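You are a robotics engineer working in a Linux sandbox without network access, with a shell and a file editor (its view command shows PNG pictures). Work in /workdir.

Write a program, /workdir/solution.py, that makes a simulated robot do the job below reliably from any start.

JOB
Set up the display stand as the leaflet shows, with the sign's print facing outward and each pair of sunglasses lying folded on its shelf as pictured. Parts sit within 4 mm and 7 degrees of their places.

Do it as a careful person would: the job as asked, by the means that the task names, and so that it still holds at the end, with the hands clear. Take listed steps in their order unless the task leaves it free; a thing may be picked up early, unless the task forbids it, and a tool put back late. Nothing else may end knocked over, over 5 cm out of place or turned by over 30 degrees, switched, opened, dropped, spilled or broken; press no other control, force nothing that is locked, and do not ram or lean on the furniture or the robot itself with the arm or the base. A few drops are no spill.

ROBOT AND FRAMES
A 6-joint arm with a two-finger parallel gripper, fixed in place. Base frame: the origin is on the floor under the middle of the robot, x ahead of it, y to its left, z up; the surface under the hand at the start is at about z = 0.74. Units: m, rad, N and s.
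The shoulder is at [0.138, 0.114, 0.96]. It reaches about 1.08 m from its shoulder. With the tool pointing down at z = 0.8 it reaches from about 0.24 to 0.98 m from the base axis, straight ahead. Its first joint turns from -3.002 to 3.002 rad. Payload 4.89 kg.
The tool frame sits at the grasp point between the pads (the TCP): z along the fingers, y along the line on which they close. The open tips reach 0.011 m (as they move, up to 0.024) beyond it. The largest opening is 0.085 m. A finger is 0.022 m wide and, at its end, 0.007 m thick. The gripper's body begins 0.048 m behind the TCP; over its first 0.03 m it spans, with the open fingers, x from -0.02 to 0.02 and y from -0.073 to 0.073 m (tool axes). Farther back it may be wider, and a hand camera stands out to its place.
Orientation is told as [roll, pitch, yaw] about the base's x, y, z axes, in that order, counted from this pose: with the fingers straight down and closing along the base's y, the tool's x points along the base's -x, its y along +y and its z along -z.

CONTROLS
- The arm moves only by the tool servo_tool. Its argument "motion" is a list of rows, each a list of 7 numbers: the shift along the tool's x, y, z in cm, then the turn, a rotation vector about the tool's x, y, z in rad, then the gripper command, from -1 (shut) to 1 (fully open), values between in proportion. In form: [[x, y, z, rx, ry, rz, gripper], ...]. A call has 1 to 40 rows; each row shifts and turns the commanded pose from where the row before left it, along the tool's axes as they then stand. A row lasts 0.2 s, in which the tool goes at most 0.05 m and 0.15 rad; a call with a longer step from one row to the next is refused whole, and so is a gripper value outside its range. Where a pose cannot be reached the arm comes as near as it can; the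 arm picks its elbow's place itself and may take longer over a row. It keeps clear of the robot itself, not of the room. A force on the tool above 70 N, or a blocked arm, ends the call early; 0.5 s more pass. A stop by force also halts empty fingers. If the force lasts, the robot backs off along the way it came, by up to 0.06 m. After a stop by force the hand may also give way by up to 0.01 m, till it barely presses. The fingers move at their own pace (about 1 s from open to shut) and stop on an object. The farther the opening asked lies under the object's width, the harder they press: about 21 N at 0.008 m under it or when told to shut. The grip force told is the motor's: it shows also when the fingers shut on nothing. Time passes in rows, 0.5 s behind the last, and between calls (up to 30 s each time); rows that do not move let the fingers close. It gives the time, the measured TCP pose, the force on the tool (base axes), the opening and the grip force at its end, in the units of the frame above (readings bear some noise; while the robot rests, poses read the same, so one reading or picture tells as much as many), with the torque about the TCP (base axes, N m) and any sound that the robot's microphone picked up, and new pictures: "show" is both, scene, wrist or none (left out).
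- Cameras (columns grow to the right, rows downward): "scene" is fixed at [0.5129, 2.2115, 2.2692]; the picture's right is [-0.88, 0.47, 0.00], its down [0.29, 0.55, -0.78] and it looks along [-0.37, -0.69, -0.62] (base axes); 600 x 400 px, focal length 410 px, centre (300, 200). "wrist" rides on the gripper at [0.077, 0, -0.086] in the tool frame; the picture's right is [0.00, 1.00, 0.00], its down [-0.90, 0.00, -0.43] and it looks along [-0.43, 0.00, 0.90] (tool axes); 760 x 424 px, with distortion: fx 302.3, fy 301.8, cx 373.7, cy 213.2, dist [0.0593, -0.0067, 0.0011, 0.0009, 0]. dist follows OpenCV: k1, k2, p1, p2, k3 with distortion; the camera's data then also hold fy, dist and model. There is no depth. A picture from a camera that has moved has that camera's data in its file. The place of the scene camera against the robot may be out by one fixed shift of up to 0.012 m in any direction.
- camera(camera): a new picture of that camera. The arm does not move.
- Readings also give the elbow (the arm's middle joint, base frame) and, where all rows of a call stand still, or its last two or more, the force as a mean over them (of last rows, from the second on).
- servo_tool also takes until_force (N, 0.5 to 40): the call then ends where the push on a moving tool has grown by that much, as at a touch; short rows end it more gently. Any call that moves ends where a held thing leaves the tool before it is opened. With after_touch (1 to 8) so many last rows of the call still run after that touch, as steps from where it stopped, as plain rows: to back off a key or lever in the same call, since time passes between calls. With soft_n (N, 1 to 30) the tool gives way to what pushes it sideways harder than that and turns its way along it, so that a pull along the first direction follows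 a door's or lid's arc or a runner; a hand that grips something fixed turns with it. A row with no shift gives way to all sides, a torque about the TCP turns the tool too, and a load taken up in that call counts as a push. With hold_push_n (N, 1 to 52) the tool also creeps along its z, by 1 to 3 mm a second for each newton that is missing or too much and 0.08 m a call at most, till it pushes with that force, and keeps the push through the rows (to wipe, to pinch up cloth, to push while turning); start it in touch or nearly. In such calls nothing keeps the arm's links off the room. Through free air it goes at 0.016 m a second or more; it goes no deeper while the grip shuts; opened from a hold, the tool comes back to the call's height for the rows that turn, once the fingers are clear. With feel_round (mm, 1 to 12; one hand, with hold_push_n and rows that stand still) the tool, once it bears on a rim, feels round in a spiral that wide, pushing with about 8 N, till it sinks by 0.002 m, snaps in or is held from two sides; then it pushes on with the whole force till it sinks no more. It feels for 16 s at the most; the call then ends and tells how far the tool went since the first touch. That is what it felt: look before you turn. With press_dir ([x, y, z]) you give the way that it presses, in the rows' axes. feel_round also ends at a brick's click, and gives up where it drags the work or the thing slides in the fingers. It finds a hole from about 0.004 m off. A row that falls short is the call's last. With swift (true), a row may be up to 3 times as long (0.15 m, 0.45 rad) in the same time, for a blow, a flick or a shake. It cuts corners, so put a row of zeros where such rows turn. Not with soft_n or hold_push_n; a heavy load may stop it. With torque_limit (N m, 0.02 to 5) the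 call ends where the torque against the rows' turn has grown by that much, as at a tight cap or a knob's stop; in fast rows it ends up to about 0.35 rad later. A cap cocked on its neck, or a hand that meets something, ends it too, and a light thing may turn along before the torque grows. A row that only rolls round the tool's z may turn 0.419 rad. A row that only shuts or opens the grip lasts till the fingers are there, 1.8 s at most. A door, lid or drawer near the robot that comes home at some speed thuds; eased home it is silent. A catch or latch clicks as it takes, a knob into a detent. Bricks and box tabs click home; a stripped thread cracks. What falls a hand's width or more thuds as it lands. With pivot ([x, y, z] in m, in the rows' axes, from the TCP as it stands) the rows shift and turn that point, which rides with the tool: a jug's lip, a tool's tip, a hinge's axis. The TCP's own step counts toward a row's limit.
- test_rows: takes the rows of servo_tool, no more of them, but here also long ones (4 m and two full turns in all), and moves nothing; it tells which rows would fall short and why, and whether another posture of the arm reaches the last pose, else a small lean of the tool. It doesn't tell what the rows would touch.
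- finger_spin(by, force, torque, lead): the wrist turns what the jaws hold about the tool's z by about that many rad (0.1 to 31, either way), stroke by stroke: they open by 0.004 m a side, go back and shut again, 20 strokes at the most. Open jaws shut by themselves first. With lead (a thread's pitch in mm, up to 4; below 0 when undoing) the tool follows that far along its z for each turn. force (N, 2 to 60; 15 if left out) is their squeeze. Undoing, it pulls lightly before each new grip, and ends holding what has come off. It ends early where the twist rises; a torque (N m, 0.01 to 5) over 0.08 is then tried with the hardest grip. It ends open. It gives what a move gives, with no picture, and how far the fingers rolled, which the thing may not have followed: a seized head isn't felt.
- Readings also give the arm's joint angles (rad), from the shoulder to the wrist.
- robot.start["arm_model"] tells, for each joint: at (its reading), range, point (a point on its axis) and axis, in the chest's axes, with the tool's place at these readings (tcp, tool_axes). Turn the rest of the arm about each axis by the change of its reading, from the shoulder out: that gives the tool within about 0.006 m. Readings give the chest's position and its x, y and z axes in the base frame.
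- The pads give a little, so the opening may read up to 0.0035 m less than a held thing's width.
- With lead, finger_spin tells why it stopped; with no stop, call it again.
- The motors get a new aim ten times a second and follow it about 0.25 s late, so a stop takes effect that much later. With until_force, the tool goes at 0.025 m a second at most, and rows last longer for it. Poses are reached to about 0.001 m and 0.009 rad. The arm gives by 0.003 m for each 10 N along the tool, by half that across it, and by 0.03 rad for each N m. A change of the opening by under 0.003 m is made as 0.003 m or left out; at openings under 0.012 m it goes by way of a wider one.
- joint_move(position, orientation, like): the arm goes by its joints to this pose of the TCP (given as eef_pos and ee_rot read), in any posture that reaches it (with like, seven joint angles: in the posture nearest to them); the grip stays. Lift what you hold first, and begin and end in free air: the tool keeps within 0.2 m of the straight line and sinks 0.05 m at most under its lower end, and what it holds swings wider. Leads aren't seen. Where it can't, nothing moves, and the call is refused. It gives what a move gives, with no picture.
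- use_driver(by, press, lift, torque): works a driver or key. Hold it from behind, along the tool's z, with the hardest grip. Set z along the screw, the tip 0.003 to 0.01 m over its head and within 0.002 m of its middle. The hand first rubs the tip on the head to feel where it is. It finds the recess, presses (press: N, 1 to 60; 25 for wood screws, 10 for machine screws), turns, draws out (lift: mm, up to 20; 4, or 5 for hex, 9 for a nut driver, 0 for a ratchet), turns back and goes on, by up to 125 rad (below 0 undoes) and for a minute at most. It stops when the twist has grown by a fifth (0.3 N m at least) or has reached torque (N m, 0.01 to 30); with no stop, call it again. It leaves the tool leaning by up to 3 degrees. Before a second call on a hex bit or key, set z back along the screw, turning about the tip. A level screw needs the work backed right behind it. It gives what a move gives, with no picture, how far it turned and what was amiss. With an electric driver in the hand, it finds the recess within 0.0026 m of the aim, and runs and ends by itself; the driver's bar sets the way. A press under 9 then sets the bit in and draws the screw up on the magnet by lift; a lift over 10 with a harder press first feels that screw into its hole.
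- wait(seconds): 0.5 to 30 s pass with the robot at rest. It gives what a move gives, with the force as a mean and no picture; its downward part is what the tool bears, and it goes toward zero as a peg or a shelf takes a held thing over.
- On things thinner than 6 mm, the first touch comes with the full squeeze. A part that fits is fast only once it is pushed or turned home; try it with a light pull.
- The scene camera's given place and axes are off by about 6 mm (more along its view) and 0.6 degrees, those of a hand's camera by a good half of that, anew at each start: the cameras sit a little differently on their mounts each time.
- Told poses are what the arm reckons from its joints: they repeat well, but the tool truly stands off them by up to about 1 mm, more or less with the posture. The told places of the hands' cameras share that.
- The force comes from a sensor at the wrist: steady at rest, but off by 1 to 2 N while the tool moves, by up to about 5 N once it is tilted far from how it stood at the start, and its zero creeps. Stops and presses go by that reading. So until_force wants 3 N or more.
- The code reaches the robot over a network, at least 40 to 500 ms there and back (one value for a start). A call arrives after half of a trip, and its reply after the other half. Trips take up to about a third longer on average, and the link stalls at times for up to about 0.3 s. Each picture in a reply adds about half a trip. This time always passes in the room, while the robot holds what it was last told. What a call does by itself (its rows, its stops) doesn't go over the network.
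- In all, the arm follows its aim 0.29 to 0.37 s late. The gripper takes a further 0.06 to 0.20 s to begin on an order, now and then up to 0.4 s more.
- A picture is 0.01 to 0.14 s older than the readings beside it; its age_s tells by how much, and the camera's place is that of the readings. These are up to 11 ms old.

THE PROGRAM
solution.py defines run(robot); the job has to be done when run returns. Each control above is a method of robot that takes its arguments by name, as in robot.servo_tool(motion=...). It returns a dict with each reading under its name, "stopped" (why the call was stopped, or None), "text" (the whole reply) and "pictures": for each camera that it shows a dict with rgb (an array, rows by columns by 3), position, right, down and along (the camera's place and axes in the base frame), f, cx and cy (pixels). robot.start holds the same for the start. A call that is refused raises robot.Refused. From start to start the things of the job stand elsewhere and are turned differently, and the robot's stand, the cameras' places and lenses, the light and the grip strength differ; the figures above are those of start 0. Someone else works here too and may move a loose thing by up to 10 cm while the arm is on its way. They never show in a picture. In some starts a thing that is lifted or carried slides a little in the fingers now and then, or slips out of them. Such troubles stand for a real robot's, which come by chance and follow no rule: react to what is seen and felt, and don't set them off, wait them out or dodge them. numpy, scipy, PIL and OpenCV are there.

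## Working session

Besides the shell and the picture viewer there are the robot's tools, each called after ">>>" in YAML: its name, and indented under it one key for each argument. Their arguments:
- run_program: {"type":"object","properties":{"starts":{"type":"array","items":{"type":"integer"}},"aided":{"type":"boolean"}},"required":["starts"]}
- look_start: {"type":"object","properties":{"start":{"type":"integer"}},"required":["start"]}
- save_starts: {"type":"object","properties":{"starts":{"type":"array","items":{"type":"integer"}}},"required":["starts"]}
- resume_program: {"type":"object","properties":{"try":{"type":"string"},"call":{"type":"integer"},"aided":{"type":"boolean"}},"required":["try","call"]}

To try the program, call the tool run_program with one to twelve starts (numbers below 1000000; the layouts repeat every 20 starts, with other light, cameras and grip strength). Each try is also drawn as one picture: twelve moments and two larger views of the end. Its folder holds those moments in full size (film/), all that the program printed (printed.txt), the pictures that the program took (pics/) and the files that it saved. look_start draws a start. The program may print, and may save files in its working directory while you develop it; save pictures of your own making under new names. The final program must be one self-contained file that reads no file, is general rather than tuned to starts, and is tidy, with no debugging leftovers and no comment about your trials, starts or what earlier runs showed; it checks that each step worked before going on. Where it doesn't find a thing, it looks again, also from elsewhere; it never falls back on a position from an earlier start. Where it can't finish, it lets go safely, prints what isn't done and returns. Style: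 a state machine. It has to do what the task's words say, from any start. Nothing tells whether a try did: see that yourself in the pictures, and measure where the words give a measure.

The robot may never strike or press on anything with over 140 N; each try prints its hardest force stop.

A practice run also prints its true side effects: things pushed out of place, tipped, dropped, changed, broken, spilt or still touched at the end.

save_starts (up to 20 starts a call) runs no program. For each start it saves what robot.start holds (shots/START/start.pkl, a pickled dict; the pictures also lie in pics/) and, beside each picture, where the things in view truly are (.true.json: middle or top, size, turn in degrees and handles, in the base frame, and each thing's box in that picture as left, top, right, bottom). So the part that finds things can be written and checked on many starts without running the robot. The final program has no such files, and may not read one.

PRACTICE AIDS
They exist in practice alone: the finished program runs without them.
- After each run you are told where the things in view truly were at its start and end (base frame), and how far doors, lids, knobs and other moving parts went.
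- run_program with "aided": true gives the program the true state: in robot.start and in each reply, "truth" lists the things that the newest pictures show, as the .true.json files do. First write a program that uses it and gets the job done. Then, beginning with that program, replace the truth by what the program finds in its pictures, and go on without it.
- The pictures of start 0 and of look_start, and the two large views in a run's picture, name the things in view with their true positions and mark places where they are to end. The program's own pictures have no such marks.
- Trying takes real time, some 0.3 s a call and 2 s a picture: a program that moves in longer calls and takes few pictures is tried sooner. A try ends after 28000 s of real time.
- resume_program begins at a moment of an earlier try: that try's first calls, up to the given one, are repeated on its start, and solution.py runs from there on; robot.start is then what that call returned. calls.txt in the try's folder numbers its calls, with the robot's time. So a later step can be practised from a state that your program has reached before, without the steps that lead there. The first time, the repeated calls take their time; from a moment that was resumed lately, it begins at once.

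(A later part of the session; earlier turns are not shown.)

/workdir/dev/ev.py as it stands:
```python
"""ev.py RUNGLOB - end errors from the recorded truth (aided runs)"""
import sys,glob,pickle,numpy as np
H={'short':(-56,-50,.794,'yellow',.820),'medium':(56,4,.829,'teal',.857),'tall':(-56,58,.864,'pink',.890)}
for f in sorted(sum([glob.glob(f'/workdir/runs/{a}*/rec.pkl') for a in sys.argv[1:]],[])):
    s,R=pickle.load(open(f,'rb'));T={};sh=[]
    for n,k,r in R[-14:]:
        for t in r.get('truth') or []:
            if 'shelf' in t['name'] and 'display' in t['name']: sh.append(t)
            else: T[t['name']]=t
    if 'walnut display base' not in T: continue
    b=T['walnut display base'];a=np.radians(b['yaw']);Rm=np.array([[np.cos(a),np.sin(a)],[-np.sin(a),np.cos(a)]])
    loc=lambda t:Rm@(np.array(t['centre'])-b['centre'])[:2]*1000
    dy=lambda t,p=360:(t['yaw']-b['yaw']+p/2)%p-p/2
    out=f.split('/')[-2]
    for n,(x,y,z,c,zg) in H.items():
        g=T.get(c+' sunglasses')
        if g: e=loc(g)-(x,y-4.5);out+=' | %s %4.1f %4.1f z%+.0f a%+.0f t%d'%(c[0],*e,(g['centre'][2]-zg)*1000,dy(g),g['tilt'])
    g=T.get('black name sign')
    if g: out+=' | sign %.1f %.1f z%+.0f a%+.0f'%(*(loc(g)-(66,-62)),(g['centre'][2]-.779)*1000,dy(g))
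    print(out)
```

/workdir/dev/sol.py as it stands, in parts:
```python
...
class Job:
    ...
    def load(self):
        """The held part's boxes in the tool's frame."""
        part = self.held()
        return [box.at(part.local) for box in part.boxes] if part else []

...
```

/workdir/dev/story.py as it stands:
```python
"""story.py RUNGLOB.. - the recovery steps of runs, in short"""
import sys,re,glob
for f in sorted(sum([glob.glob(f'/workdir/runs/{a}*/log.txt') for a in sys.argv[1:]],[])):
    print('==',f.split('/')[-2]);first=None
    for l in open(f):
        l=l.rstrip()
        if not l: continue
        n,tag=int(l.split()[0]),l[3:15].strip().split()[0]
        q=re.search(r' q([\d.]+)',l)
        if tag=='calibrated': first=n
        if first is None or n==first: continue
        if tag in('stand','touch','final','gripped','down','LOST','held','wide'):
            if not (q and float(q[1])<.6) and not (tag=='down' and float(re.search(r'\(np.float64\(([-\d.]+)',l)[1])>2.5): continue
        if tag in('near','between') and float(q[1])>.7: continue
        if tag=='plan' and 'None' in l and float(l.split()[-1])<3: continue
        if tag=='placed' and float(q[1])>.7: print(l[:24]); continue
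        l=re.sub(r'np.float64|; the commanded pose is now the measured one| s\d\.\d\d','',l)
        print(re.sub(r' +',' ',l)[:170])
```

>>> run_program:
  starts: [64,65,66,67,68,69]
  aided: true

```text
start 64: the program ran to its end; ended at 1150 s after 441 calls; force stops 0; side effects: none; picture: runs/054_start64/film.png
truly, at the start (base frame, m): walnut display base middle [0.496, -0.254, 0.754], turned 121.0 degrees; short brass post middle [0.694, 0.091, 0.77], turned -135.0 degrees; white display shelf middle [0.574, -0.024, 0.756], turned 53.0 degrees; yellow sunglasses middle [0.339, -0.478, 0.763], turned -144.0 degrees; medium brass post middle [0.752, 0.033, 0.787], turned -135.0 degrees; white display shelf middle [0.664, -0.056, 0.756], turned -135.0 degrees; teal sunglasses middle [0.292, -0.412, 0.765], turned -144.0 degrees; tall brass post middle [0.811, -0.026, 0.805], turned -135.0 degrees; white display shelf middle [0.723, -0.115, 0.756], turned -135.0 degrees; pink sunglasses middle [0.242, -0.344, 0.763], turned -144.0 degrees; black name sign middle [0.193, -0.483, 0.776], turned 126.0 degrees; teal sunglasses inner arm middle [0.304, -0.415, 0.752], turned to -0.0 degrees (shut 0.0, open 86.0); teal sunglasses outer arm middle [0.291, -0.424, 0.748], turned to -0.0 degrees (shut 0.0, open 86.0); yellow sunglasses outer arm middle [0.343, -0.488, 0.748], turned to 0.7 degrees (shut 0.0, open 86.0); sample tray middle [0.267, -0.429, 0.749], turned -144.0 degrees; display leaflet middle [0.719, -0.447, 0.873], turned -136.0 degrees
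truly, at the end (base frame, m): walnut display base middle [0.496, -0.253, 0.754], turned 121.0 degrees; white display shelf middle [0.567, -0.276, 0.794], turned -59.0 degrees; yellow sunglasses middle [0.572, -0.273, 0.82], turned 120.0 degrees; white display shelf middle [0.474, -0.331, 0.864], turned 121.0 degrees; teal sunglasses middle [0.469, -0.206, 0.857], turned 121.0 degrees; tall brass post middle [0.474, -0.331, 0.808], turned -149.0 degrees; white display shelf middle [0.464, -0.207, 0.829], turned 121.0 degrees; pink sunglasses middle [0.478, -0.328, 0.89], turned 121.0 degrees; black name sign middle [0.515, -0.165, 0.779], turned 121.0 degrees; teal sunglasses inner arm middle [0.464, -0.217, 0.844], turned to -0.0 degrees (shut 0.0, open 86.0); teal sunglasses outer arm middle [0.457, -0.204, 0.84], turned to -0.0 degrees (shut 0.0, open 86.0); pink sunglasses inner arm middle [0.471, -0.336, 0.879], turned to -0.0 degrees (shut 0.0, open 86.0); pink sunglasses outer arm middle [0.468, -0.33, 0.875], turned to 0.7 degrees (shut 0.0, open 86.0); yellow sunglasses inner arm middle [0.565, -0.281, 0.809], turned to -0.0 degrees (shut 0.0, open 86.0); display leaflet middle [0.719, -0.447, 0.873], turned -136.0 degrees; post tray middle [0.685, -0.035, 0.751], turned -135.0 degrees
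truly, parts that move: teal sunglasses inner arm turns from 0 (shut) to 86 (open) degrees: -0 at the start, -0 to 0.3 on the way, -0 at the end; teal sunglasses outer arm turns from 0 (shut) to 86 (open) degrees: -0 at the start, -0 to 0.3 on the way, -0 at the end; yellow sunglasses outer arm turns from 0 (shut) to 86 (open) degrees: 0.7 at the start, 0.7 to 1.3 on the way, 0.7 at the end; pink sunglasses inner arm turns from 0 (shut) to 86 (open) degrees: -0 at the start, -0 to 0.1 on the way, -0 at the end; pink sunglasses outer arm turns from 0 (shut) to 86 (open) degrees: 0.7 at the start, 0.6 to 1 on the way, 0.7 at the end; yellow sunglasses inner arm turns from 0 (shut) to 86 (open) degrees: -0 at the start, -0 to 0.2 on the way, -0 at the end

start 65: the program ran to its end; ended at 779 s after 313 calls; force stops 0; side effects: none; picture: runs/054_start65/film.png
truly, at the start (base frame, m): walnut display base middle [0.491, -0.245, 0.754], turned -67.0 degrees; short brass post middle [0.694, 0.091, 0.77], turned -135.0 degrees; white display shelf middle [0.605, 0.003, 0.756], turned -135.0 degrees; yellow sunglasses middle [0.34, -0.492, 0.763], turned -145.0 degrees; medium brass post middle [0.752, 0.032, 0.787], turned -135.0 degrees; white display shelf middle [0.689, -0.044, 0.756], turned -129.0 degrees; teal sunglasses middle [0.294, -0.423, 0.765], turned -146.0 degrees; tall brass post middle [0.811, -0.026, 0.805], turned -135.0 degrees; white display shelf middle [0.723, -0.115, 0.756], turned -135.0 degrees; pink sunglasses middle [0.246, -0.354, 0.763], turned -145.0 degrees; black name sign middle [0.193, -0.492, 0.776], turned 124.0 degrees; display leaflet middle [0.721, -0.434, 0.873], turned -133.0 degrees; post tray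 middle [0.685, -0.035, 0.751], turned -135.0 degrees
truly, at the end (base frame, m): walnut display base middle [0.491, -0.245, 0.754], turned -67.0 degrees; white display shelf middle [0.423, -0.213, 0.794], turned 113.0 degrees; yellow sunglasses middle [0.419, -0.216, 0.82], turned -67.0 degrees; white display shelf middle [0.516, -0.296, 0.829], turned 113.0 degrees; teal sunglasses middle [0.511, -0.297, 0.857], turned -67.0 degrees; tall brass post middle [0.523, -0.172, 0.808], turned -158.0 degrees; white display shelf middle [0.523, -0.172, 0.864], turned 112.0 degrees; pink sunglasses middle [0.519, -0.175, 0.89], turned -68.0 degrees; black name sign middle [0.459, -0.33, 0.779], turned -67.0 degrees; pink sunglasses inner arm middle [0.527, -0.168, 0.879], turned to -0.0 degrees (shut 0.0, open 86.0); pink sunglasses outer arm middle [0.529, -0.174, 0.875], turned to 0.7 degrees (shut 0.0, open 86.0); teal sunglasses inner arm middle [0.517, -0.286, 0.844], turned to -0.0 degrees (shut 0.0, open 86.0); teal sunglasses outer arm middle [0.523, -0.301, 0.84], turned to -0.0 degrees (shut 0.0, open 86.0); yellow sunglasses inner arm middle [0.427, -0.209, 0.809], turned to -0.0 degrees (shut 0.0, open 86.0); yellow sunglasses outer arm middle [0.429, -0.215, 0.805], turned to 0.7 degrees (shut 0.0, open 86.0); display leaflet middle [0.721, -0.434, 0.873], turned -133.0 degrees
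truly, parts that move: yellow sunglasses outer arm turns from 0 (shut) to 86 (open) degrees: 0.7 at the start, 0 to 1.1 on the way, 0.7 at the end; teal sunglasses outer arm turns from 0 (shut) to 86 (open) degrees: -0 at the start, -0 to 0.3 on the way, -0 at the end; pink sunglasses outer arm turns from 0 (shut) to 86 (open) degrees: 0.7 at the start, 0.2 to 1.1 on the way, 0.7 at the end; yellow sunglasses inner arm turns from 0 (shut) to 86 (open) degrees: -0 at the start, -0 to 0.1 on the way, -0 at the end; teal sunglasses inner arm turns from 0 (shut) to 86 (open) degrees: -0 at the start, -0 to 0.3 on the way, -0 at the end; pink sunglasses inner arm turns from 0 (shut) to 86 (open) degrees: -0 at the start, -0 to 0.1 on the way, -0 at the end

start 66: the program ran to its end; ended at 950 s after 447 calls; force stops 0; side effects: none; picture: runs/054_start66/film.png
truly, at the start (base frame, m): walnut display base middle [0.417, -0.448, 0.754], turned -47.0 degrees; short brass post middle [0.662, -0.077, 0.77], turned -135.0 degrees; white display shelf middle [0.573, -0.165, 0.756], turned -135.0 degrees; yellow sunglasses middle [0.315, -0.662, 0.763], turned -126.0 degrees; medium brass post middle [0.72, -0.136, 0.787], turned -135.0 degrees; white display shelf middle [0.631, -0.224, 0.756], turned -135.0 degrees; teal sunglasses middle [0.249, -0.613, 0.765], turned -126.0 degrees; tall brass post middle [0.778, -0.196, 0.805], turned -135.0 degrees; white display shelf middle [0.689, -0.283, 0.756], turned -135.0 degrees; pink sunglasses middle [0.181, -0.564, 0.763], turned -126.0 degrees; black name sign middle [0.176, -0.711, 0.776], turned 144.0 degrees; post tray middle [0.652, -0.203, 0.751], turned -135.0 degrees
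truly, at the end (base frame, m): walnut display base middle [0.416, -0.448, 0.754], turned -47.0 degrees; white display shelf middle [0.342, -0.44, 0.794], turned 134.0 degrees; yellow sunglasses middle [0.339, -0.444, 0.82], turned -47.0 degrees; white display shelf middle [0.457, -0.486, 0.829], turned 133.0 degrees; teal sunglasses middle [0.454, -0.49, 0.857], turned -47.0 degrees; white display shelf middle [0.421, -0.367, 0.864], turned 132.0 degrees; pink sunglasses middle [0.418, -0.371, 0.89], turned -48.0 degrees; black name sign middle [0.415, -0.539, 0.779], turned -47.0 degrees; pink sunglasses inner arm middle [0.424, -0.362, 0.879], turned to -0.0 degrees (shut 0.0, open 86.0); pink sunglasses outer arm middle [0.428, -0.367, 0.875], turned to 0.7 degrees (shut 0.0, open 86.0); teal sunglasses inner arm middle [0.456, -0.478, 0.844], turned to -0.0 degrees (shut 0.0, open 86.0); teal sunglasses outer arm middle [0.466, -0.489, 0.84], turned to -0.0 degrees (shut 0.0, open 86.0); yellow sunglasses inner arm middle [0.344, -0.435, 0.809], turned to -0.0 degrees (shut 0.0, open 86.0); yellow sunglasses outer arm middle [0.348, -0.44, 0.805], turned to 0.7 degrees (shut 0.0, open 86.0); display leaflet middle [0.669, -0.595, 0.873], turned -139.0 degrees; post tray middle [0.652, -0.203, 0.751], turned -135.0 degrees
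truly, parts that move: teal sunglasses outer arm turns from 0 (shut) to 86 (open) degrees: -0 at the start, -0 to 2.9 on the way, -0 at the end; teal sunglasses inner arm turns from 0 (shut) to 86 (open) degrees: -0 at the start, -0 to 0.3 on the way, -0 at the end; yellow sunglasses inner arm turns from 0 (shut) to 86 (open) degrees: -0 at the start, -0 to 0.1 on the way, -0 at the end; yellow sunglasses outer arm turns from 0 (shut) to 86 (open) degrees: 0.7 at the start, 0.4 to 1.1 on the way, 0.7 at the end; pink sunglasses inner arm turns from 0 (shut) to 86 (open) degrees: -0 at the start, -0 to 0.1 on the way, -0 at the end; pink sunglasses outer arm turns from 0 (shut) to 86 (open) degrees: 0.7 at the start, -0 to 1.1 on the way, 0.7 at the end

start 67: the program ran to its end; ended at 691 s after 303 calls; force stops 0; side effects: none; picture: runs/054_start67/film.png
truly, at the start (base frame, m): walnut display base middle [0.466, -0.358, 0.754], turned -55.0 degrees; short brass post middle [0.702, -0.042, 0.77], turned -135.0 degrees; white display shelf middle [0.614, -0.13, 0.756], turned -135.0 degrees; yellow sunglasses middle [0.337, -0.658, 0.763], turned -141.0 degrees; medium brass post middle [0.761, -0.101, 0.787], turned -135.0 degrees; white display shelf middle [0.672, -0.189, 0.756], turned -135.0 degrees; teal sunglasses middle [0.286, -0.594, 0.765], turned -141.0 degrees; tall brass post middle [0.819, -0.159, 0.805], turned -135.0 degrees; white display shelf middle [0.731, -0.248, 0.756], turned -135.0 degrees; pink sunglasses middle [0.234, -0.528, 0.763], turned -141.0 degrees; black name sign middle [0.191, -0.67, 0.776], turned 129.0 degrees; post tray middle [0.693, -0.168, 0.751], turned -135.0 degrees
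truly, at the end (base frame, m): walnut display base middle [0.466, -0.359, 0.754], turned -55.0 degrees; white display shelf middle [0.393, -0.342, 0.794], turned 126.0 degrees; yellow sunglasses middle [0.39, -0.346, 0.82], turned -55.0 degrees; white display shelf middle [0.502, -0.402, 0.829], turned 126.0 degrees; teal sunglasses middle [0.499, -0.405, 0.857], turned -55.0 degrees; white display shelf middle [0.481, -0.279, 0.864], turned 125.0 degrees; pink sunglasses middle [0.478, -0.283, 0.89], turned -55.0 degrees; black name sign middle [0.454, -0.449, 0.779], turned -55.0 degrees; pink sunglasses inner arm middle [0.484, -0.274, 0.879], turned to -0.0 degrees (shut 0.0, open 86.0); pink sunglasses outer arm middle [0.487, -0.28, 0.875], turned to 0.7 degrees (shut 0.0, open 86.0); teal sunglasses inner arm middle [0.503, -0.393, 0.844], turned to -0.0 degrees (shut 0.0, open 86.0); teal sunglasses outer arm middle [0.511, -0.406, 0.84], turned to -0.0 degrees (shut 0.0, open 86.0); yellow sunglasses inner arm middle [0.396, -0.337, 0.809], turned to -0.0 degrees (shut 0.0, open 86.0); yellow sunglasses outer arm middle [0.399, -0.343, 0.805], turned to 0.7 degrees (shut 0.0, open 86.0); post tray middle [0.693, -0.168, 0.751], turned -135.0 degrees; display leaflet middle [0.637, -0.651, 0.873], turned -128.0 degrees
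truly, parts that move: pink sunglasses outer arm turns from 0 (shut) to 86 (open) degrees: 0.7 at the start, -0 to 1.1 on the way, 0.7 at the end; teal sunglasses outer arm turns from 0 (shut) to 86 (open) degrees: -0 at the start, -0 to 0.3 on the way, -0 at the end; teal sunglasses inner arm turns from 0 (shut) to 86 (open) degrees: -0 at the start, -0 to -0 on the way, -0 at the end; yellow sunglasses inner arm turns from 0 (shut) to 86 (open) degrees: -0 at the start, -0 to 0.1 on the way, -0 at the end; pink sunglasses inner arm turns from 0 (shut) to 86 (open) degrees: -0 at the start, -0 to 0.1 on the way, -0 at the end; yellow sunglasses outer arm turns from 0 (shut) to 86 (open) degrees: 0.7 at the start, 0.5 to 1.1 on the way, 0.7 at the end

start 68: the program ran to its end; ended at 970 s after 418 calls; force stops 0; side effects: none; picture: runs/054_start68/film.png
truly, at the start (base frame, m): walnut display base middle [0.425, -0.319, 0.754], turned 52.0 degrees; short brass post middle [0.675, -0.014, 0.77], turned -140.0 degrees; white display shelf middle [0.58, -0.095, 0.756], turned -140.0 degrees; yellow sunglasses middle [0.298, -0.594, 0.763], turned -134.0 degrees; medium brass post middle [0.729, -0.077, 0.787], turned -140.0 degrees; white display shelf middle [0.595, -0.175, 0.756], turned -134.0 degrees; teal sunglasses middle [0.24, -0.537, 0.765], turned -134.0 degrees; tall brass post middle [0.783, -0.14, 0.805], turned -140.0 degrees; white display shelf middle [0.688, -0.221, 0.756], turned -140.0 degrees; pink sunglasses middle [0.18, -0.478, 0.763], turned -134.0 degrees; black name sign middle [0.154, -0.624, 0.776], turned 136.0 degrees; pink sunglasses inner arm middle [0.189, -0.483, 0.752], turned to -0.0 degrees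 (shut 0.0, open 86.0); teal sunglasses inner arm middle [0.252, -0.538, 0.752], turned to -0.0 degrees (shut 0.0, open 86.0); teal sunglasses outer arm middle [0.241, -0.549, 0.748], turned to -0.0 degrees (shut 0.0, open 86.0); sample tray middle [0.219, -0.558, 0.749], turned -134.0 degrees; yellow sunglasses outer arm middle [0.303, -0.603, 0.748], turned to 0.7 degrees (shut 0.0, open 86.0)
truly, at the end (base frame, m): walnut display base middle [0.425, -0.318, 0.754], turned 52.0 degrees; white display shelf middle [0.345, -0.327, 0.864], turned 53.0 degrees; yellow sunglasses middle [0.434, -0.396, 0.82], turned 52.0 degrees; white display shelf middle [0.456, -0.272, 0.829], turned 52.0 degrees; teal sunglasses middle [0.46, -0.275, 0.857], turned 52.0 degrees; white display shelf middle [0.43, -0.393, 0.794], turned 52.0 degrees; pink sunglasses middle [0.349, -0.33, 0.89], turned 52.0 degrees; black name sign middle [0.514, -0.304, 0.779], turned 52.0 degrees; teal sunglasses inner arm middle [0.447, -0.275, 0.844], turned to -0.0 degrees (shut 0.0, open 86.0); pink sunglasses inner arm middle [0.338, -0.326, 0.879], turned to -0.0 degrees (shut 0.0, open 86.0); teal sunglasses outer arm middle [0.457, -0.263, 0.84], turned to -0.0 degrees (shut 0.0, open 86.0); yellow sunglasses inner arm middle [0.424, -0.392, 0.809], turned to -0.0 degrees (shut 0.0, open 86.0); yellow sunglasses outer arm middle [0.428, -0.388, 0.805], turned to 0.7 degrees (shut 0.0, open 86.0); post tray middle [0.657, -0.138, 0.751], turned -140.0 degrees; display leaflet middle [0.636, -0.593, 0.873], turned -133.0 degrees
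truly, parts that move: pink sunglasses inner arm turns from 0 (shut) to 86 (open) degrees: -0 at the start, -0 to 0.1 on the way, -0 at the end; teal sunglasses inner arm turns from 0 (shut) to 86 (open) degrees: -0 at the start, -0 to 0.1 on the way, -0 at the end; teal sunglasses outer arm turns from 0 (shut) to 86 (open) degrees: -0 at the start, -0 to 0.9 on the way, -0 at the end; yellow sunglasses outer arm turns from 0 (shut) to 86 (open) degrees: 0.7 at the start, 0.5 to 1.2 on the way, 0.7 at the end; pink sunglasses outer arm turns from 0 (shut) to 86 (open) degrees: 0.7 at the start, 0.6 to 0.7 on the way, 0.6 at the end; yellow sunglasses inner arm turns from 0 (shut) to 86 (open) degrees: -0 at the start, -0 to 0.1 on the way, -0 at the end

start 69: the program ran to its end; ended at 1215 s after 534 calls; force stops 0; side effects: none; picture: runs/054_start69/film.png
truly, at the start (base frame, m): walnut display base middle [0.49, -0.245, 0.754], turned -79.0 degrees; short brass post middle [0.688, 0.088, 0.77], turned -136.0 degrees; white display shelf middle [0.599, 0.001, 0.756], turned -136.0 degrees; yellow sunglasses middle [0.346, -0.479, 0.763], turned -137.0 degrees; medium brass post middle [0.747, 0.029, 0.787], turned -136.0 degrees; white display shelf middle [0.657, -0.058, 0.756], turned -136.0 degrees; teal sunglasses middle [0.291, -0.418, 0.765], turned -138.0 degrees; tall brass post middle [0.805, -0.03, 0.805], turned -136.0 degrees; white display shelf middle [0.715, -0.118, 0.756], turned -136.0 degrees; pink sunglasses middle [0.234, -0.357, 0.763], turned -137.0 degrees; black name sign middle [0.2, -0.501, 0.776], turned 132.0 degrees; teal sunglasses inner arm middle [0.303, -0.421, 0.752], turned to -0.0 degrees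 (shut 0.0, open 86.0); teal sunglasses outer arm middle [0.291, -0.431, 0.748], turned to -0.0 degrees (shut 0.0, open 86.0); yellow sunglasses inner arm middle [0.355, -0.484, 0.752], turned to -0.0 degrees (shut 0.0, open 86.0); sample tray middle [0.268, -0.438, 0.749], turned -138.0 degrees; pink sunglasses inner arm middle [0.243, -0.362, 0.752], turned to -0.0 degrees (shut 0.0, open 86.0)
truly, at the end (base frame, m): walnut display base middle [0.488, -0.247, 0.754], turned -79.0 degrees; white display shelf middle [0.428, -0.202, 0.794], turned 101.0 degrees; yellow sunglasses middle [0.423, -0.204, 0.82], turned -79.0 degrees; white display shelf middle [0.503, -0.301, 0.829], turned -78.0 degrees; teal sunglasses middle [0.498, -0.302, 0.857], turned -79.0 degrees; white display shelf middle [0.534, -0.18, 0.864], turned 101.0 degrees; pink sunglasses middle [0.529, -0.181, 0.89], turned -79.0 degrees; black name sign middle [0.44, -0.324, 0.779], turned -79.0 degrees; pink sunglasses inner arm middle [0.539, -0.176, 0.879], turned to -0.0 degrees (shut 0.0, open 86.0); pink sunglasses outer arm middle [0.54, -0.182, 0.875], turned to 0.7 degrees (shut 0.0, open 86.0); teal sunglasses inner arm middle [0.507, -0.292, 0.844], turned to -0.0 degrees (shut 0.0, open 86.0); teal sunglasses outer arm middle [0.509, -0.307, 0.84], turned to -0.0 degrees (shut 0.0, open 86.0); yellow sunglasses inner arm middle [0.432, -0.198, 0.809], turned to -0.0 degrees (shut 0.0, open 86.0); yellow sunglasses outer arm middle [0.433, -0.205, 0.805], turned to 0.7 degrees (shut 0.0, open 86.0); display leaflet middle [0.706, -0.451, 0.873], turned -126.0 degrees; post tray middle [0.679, -0.038, 0.751], turned -136.0 degrees
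truly, parts that move: teal sunglasses inner arm turns from 0 (shut) to 86 (open) degrees: -0 at the start, -0 to 0.1 on the way, -0 at the end; teal sunglasses outer arm turns from 0 (shut) to 86 (open) degrees: -0 at the start, -0 to 0.1 on the way, -0 at the end; yellow sunglasses inner arm turns from 0 (shut) to 86 (open) degrees: -0 at the start, -0 to 0.1 on the way, -0 at the end; pink sunglasses inner arm turns from 0 (shut) to 86 (open) degrees: -0 at the start, -0 to 0.1 on the way, -0 at the end; pink sunglasses outer arm turns from 0 (shut) to 86 (open) degrees: 0.7 at the start, 0.5 to 1 on the way, 0.7 at the end; yellow sunglasses outer arm turns from 0 (shut) to 86 (open) degrees: 0.7 at the start, 0.2 to 1.1 on the way, 0.7 at the end
```

```bash
cd /workdir && grep -E "DROP|GAVE|STUCK|!!" runs/054*/log.txt | sed 's/runs.054_//; s/.log.txt//; s/  */ /g' | cut -c1-170
```

```text
start64: 41 DROP at row 9 of 18 [0.6233, -0.1378, 0.8445]
start64:171 DROP at row 25 of 29 [0.4825, -0.3455, 0.9159]
start64:257 DROP at row 12 of 23 [0.6058, -0.1641, 0.8864]
start64:354 DROP at row 18 of 22 [0.4478, -0.3155, 0.9275]
start65:179 DROP at row 8 of 24 [0.3817, -0.3964, 0.8892]
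start66: 41 DROP at row 9 of 21 [0.5073, -0.2646, 0.842]
start66:152 DROP at row 5 of 27 [0.2301, -0.6709, 0.8507]
start66:299 DROP at row 9 of 24 [0.3341, -0.5598, 0.8836]
start66:366 DROP at row 28 of 40 [0.3772, -0.5529, 0.9214]
start66:409 DROP at row 8 of 20 [0.2382, -0.5011, 0.9237]
start67:179 DROP at row 16 of 25 [0.3763, -0.3545, 0.8865]
start68:140 DROP at row 14 of 31 [0.5782, -0.2717, 0.8813]
start68:182 DROP at row 25 of 31 [0.4654, -0.2692, 0.8863]
start68:242 DROP at row 13 of 38 [0.3549, -0.5173, 0.8867]
start68:336 DROP at row 13 of 38 [0.2816, -0.4833, 0.932]
start69: 65 DROP at row 1 of 19 [0.7314, 0.0086, 0.8688]
start69:131 DROP at row 19 of 24 [0.4437, -0.3299, 0.8506]
start69:289 DROP at row 14 of 27 [0.5861, -0.1793, 0.9069]
start69:356 DROP at row 13 of 26 [0.6419, -0.15, 0.922]
start69:454 DROP at row 8 of 24 [0.3118, -0.4181, 0.9216]
```

```bash
cd /workdir; cp -r src src_v054; python3 dev/ev.py 054; python3 dev/story.py 054 | grep -vE "landed|landing|placed|found .* merit 0\.[6-9]" | cut -c1-135
```

```text
054_start64 | y -0.3 -0.3 z+0 a-1 t1 | t -1.8 -0.6 z+0 a+0 t0 | p  1.0  0.6 z+0 a+0 t1 | sign -0.4 0.4 z+0 a+0
054_start65 | y  1.2 -0.4 z+0 a+0 t1 | t -0.3 -1.4 z+0 a+0 t0 | p  2.5 -0.4 z+0 a-1 t1 | sign -0.3 -0.7 z+0 a+0
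054_start66 | y  0.6  0.9 z+0 a+0 t1 | t  0.6 -0.4 z+0 a+0 t0 | p  1.0  0.5 z+0 a-1 t1 | sign -0.1 -0.8 z+0 a+0
054_start67 | y  1.8 -0.3 z+0 a+0 t1 | t  0.6  1.1 z+0 a+0 t0 | p  0.6 -0.1 z+0 a+0 t1 | sign 0.8 0.5 z+0 a+0
054_start68 | y  0.1 -0.6 z+0 a+0 t1 | t -0.6 -0.6 z+0 a+0 t0 | p -0.2 -1.0 z+0 a+0 t1 | sign -0.2 0.5 z+0 a+0
054_start69 | y  1.4 -1.1 z+0 a+0 t1 | t -0.1 -0.2 z+0 a+0 t0 | p -1.0 -0.7 z+0 a+0 t1 | sign 0.4 0.2 z+0 a+0
== 054_start64
 41 DROP at row 9 of 18 [0.6233, -0.1378, 0.8445]
 51 plan short pos 90 27.0
 51 blocker sh-medium
 75 plan short pos 0 1.8
 80 near short pos q0.69 d[-0.7 0.9 5.2] r[ 4.5 -2.3 1.5] E[-0.3 2.3 0.5] 6 t108
 90 plan short pos 0 3.4
171 DROP at row 25 of 29 [0.4825, -0.3455, 0.9159]
221 down sign ((17.9), [-0.3, -0.1, -1.3], True)
257 DROP at row 12 of 23 [0.6058, -0.1641, 0.8864]
274 between sh-medium q0.67 d[-0.2 0.7 0. ] r[-0. 0. -0.4] E[-0.1 -0. -1.1] 1 t2
354 DROP at row 18 of 22 [0.4478, -0.3155, 0.9275]
364 plan pink sung 0 2.4
377 laid pink sung
389 plan pink sung 0 9.0
== 054_start65
179 DROP at row 8 of 24 [0.3817, -0.3964, 0.8892]
189 plan yellow su 0 7.6
196 between yellow su q0.70 d[-0. -0. 0.] r[ 0.1 0.1 -0. ] E[-0.3 -5.1 -3. ] 1 t85
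197 plan yellow su 0 7.7
200 near yellow su q0.19 d[-3.3 -0.7 1.8] r[ 0.8 -0.4 1.4] E[ 1.5 -8.4 -3. ] 2 t85
210 plan yellow su -88 6.1
213 near yellow su q0.66 d[-0. 0.5 0.1] r[-0. 0. 0.4] E[-0.1 -0.4 -0.2] 0 t85
235 plan yellow su -88 10.0
238 nudged yellow su
== 054_start66
 41 DROP at row 9 of 21 [0.5073, -0.2646, 0.842]
 51 found short pos q0.87 at [ 0.4803 -0.3338 0.744 ] yaw 163.0 E[ 0.7 -2. 0. ] -38 t90 merit 0.58 slant 90
 51 plan short pos 0 2.1
152 DROP at row 5 of 27 [0.2301, -0.6709, 0.8507]
162 plan sign 0 0.4
187 plan sign 0 3.0
299 DROP at row 9 of 24 [0.3341, -0.5598, 0.8836]
309 plan yellow su 0 9.0
366 DROP at row 28 of 40 [0.3772, -0.5529, 0.9214]
386 way out teal sung [-0.016 0. 0. ]
409 DROP at row 8 of 20 [0.2382, -0.5011, 0.9237]
== 054_start67
179 DROP at row 16 of 25 [0.3763, -0.3545, 0.8865]
189 plan yellow su 161 6.0
213 plan yellow su 0 1.9
227 laid yellow su
== 054_start68
116 near sh-short q0.42 d[-0. 0. 0.2] r[-3. -2.1 -0.6] E[-27.8 -33.6 -1.1] -0 t0
140 DROP at row 14 of 31 [0.5782, -0.2717, 0.8813]
182 DROP at row 25 of 31 [0.4654, -0.2692, 0.8863]
242 DROP at row 13 of 38 [0.3549, -0.5173, 0.8867]
252 plan yellow su 161 6.1
261 way out yellow su [ 0.008 -0.01385641 0. ]
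278 plan yellow su 0 1.8
291 laid yellow su
336 DROP at row 13 of 38 [0.2816, -0.4833, 0.932]
346 plan teal sung 0 1.6
360 laid teal sung
== 054_start69
 45 down short pos ((17.7), [0.3, 0.7, 0.3], True)
 46 down short pos ((17.2), [0.4, 0.4, -0.5], True)
 47 felt short pos ([-0.002, -0.0025, -0.0003], False)
 65 DROP at row 1 of 19 [0.7314, 0.0086, 0.8688]
131 DROP at row 19 of 24 [0.4437, -0.3299, 0.8506]
141 found sign q0.75 at [ 0.4589 -0.3485 0.769 ] yaw -97.0 E[0.4 1. 1. ] 0 t90 merit 0.54 slant 90
141 plan sign -90 7.2
165 plan sign 0 2.7
189 plan sign 90 14.8
213 plan sign 0 2.5
289 DROP at row 14 of 27 [0.5861, -0.1793, 0.9069]
299 plan sh-medium 0 0.0
312 laid sh-medium
356 DROP at row 13 of 26 [0.6419, -0.15, 0.922]
366 plan sh-tall p 45 8.0
371 near sh-tall p q0.65 d[ 0.4 0.3 -1.3] r[ 0. -0. -0.5] E[ 0.1 -2.7 -0.9] -0 t47
373 between sh-tall p q0.64 d[-0.5 -0.3 0.9] r[-0. -0. 0.6] E[ 0.2 -1.7 -0.7] 0 t47
391 plan sh-tall p 45 10.2
394 nudged sh-tall p
454 DROP at row 8 of 24 [0.3118, -0.4181, 0.9216]
464 plan teal sung 0 5.2
```

```bash
cd /workdir && python3 - <<'E'
import glob,pickle,numpy as np
np.set_printoptions(suppress=True,precision=3,linewidth=200)
fs=sorted(glob.glob('shots/*/start.pkl'),key=lambda f:int(f.split('/')[1]))
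print(len(fs))
for f in fs[:60]:
    s=pickle.load(open(f,'rb'))
    k=[k for k in s if 'chest' in k]
    j=s['arm_model']
    js=j['joints'] if isinstance(j,dict) and 'joints' in j else j
    print(f.split('/')[1],np.array(s[k[0]]),np.array(s['eef_pos']),np.array(s['ee_rot']),[np.round(x['point'],3).tolist() for x in js][:2] if isinstance(js,list) else list(js)[:5])
E
```

```text
20
0 [0.   0.   0.96] [ 0.464 -0.113  1.074] [0. 0. 0.] ['at', 'range', 'point', 'axis', 'slides']
1 [0.   0.   0.96] [ 0.527 -0.18   1.041] [0.002 0.    0.   ] ['at', 'range', 'point', 'axis', 'slides']
2 [-0.    0.    0.96] [ 0.402 -0.287  0.995] [0.    0.002 0.002] ['at', 'range', 'point', 'axis', 'slides']
3 [ 0.   -0.    0.96] [ 0.595 -0.075  1.054] [ 0.002 -0.002  0.002] ['at', 'range', 'point', 'axis', 'slides']
4 [-0.    0.    0.96] [ 0.502 -0.14   1.011] [0. 0. 0.] ['at', 'range', 'point', 'axis', 'slides']
5 [0.   0.   0.96] [0.544 0.005 0.988] [ 0.    -0.002 -0.002] ['at', 'range', 'point', 'axis', 'slides']
6 [-0.   -0.    0.96] [ 0.488 -0.194  1.052] [-0.002  0.     0.   ] ['at', 'range', 'point', 'axis', 'slides']
7 [-0.   -0.    0.96] [ 0.396 -0.391  0.989] [0.001 0.002 0.   ] ['at', 'range', 'point', 'axis', 'slides']
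8 [-0.    0.    0.96] [ 0.244 -0.442  1.009] [-0.002  0.002  0.   ] ['at', 'range', 'point', 'axis', 'slides']
9 [-0.    0.    0.96] [ 0.542 -0.132  1.056] [0.    0.002 0.   ] ['at', 'range', 'point', 'axis', 'slides']
10 [ 0.   -0.    0.96] [ 0.24  -0.415  1.088] [0. 0. 0.] ['at', 'range', 'point', 'axis', 'slides']
11 [0.   0.   0.96] [ 0.466 -0.169  1.048] [-0.002 -0.002 -0.001] ['at', 'range', 'point', 'axis', 'slides']
12 [0.   0.   0.96] [ 0.17  -0.402  1.063] [0. 0. 0.] ['at', 'range', 'point', 'axis', 'slides']
13 [ 0.   -0.    0.96] [ 0.597 -0.076  1.038] [0. 0. 0.] ['at', 'range', 'point', 'axis', 'slides']
14 [-0.    0.    0.96] [ 0.39  -0.324  1.005] [0.    0.    0.002] ['at', 'range', 'point', 'axis', 'slides']
15 [0.   0.   0.96] [ 0.446 -0.045  0.991] [0. 0. 0.] ['at', 'range', 'point', 'axis', 'slides']
16 [-0.   -0.    0.96] [ 0.288 -0.334  1.065] [0. 0. 0.] ['at', 'range', 'point', 'axis', 'slides']
17 [ 0.   -0.    0.96] [ 0.126 -0.538  1.019] [0. 0. 0.] ['at', 'range', 'point', 'axis', 'slides']
18 [-0.   -0.    0.96] [0.57  0.096 1.092] [0. 0. 0.] ['at', 'range', 'point', 'axis', 'slides']
19 [ 0.   -0.    0.96] [ 0.477 -0.332  1.014] [0. 0. 0.] ['at', 'range', 'point', 'axis', 'slides']
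```

```bash
cd /workdir && python3 dev/final.py && grep -nE "note|print\(|open\(|pickle|truth" solution.py; md5sum solution.py
```

```text
1923 lines
1339:    def in_the_open(self, part):
1695:                self.in_the_open(part) or self.tries["nudge", part] < self.tries["put aside", part] + 2 * (cost > 20)):
1914:        print("Not done:", ", ".join(part.name for part in self.parts if part.holder is not self.base))
a29f2231bd235d9f902b6c8e6d30829d  solution.py
```

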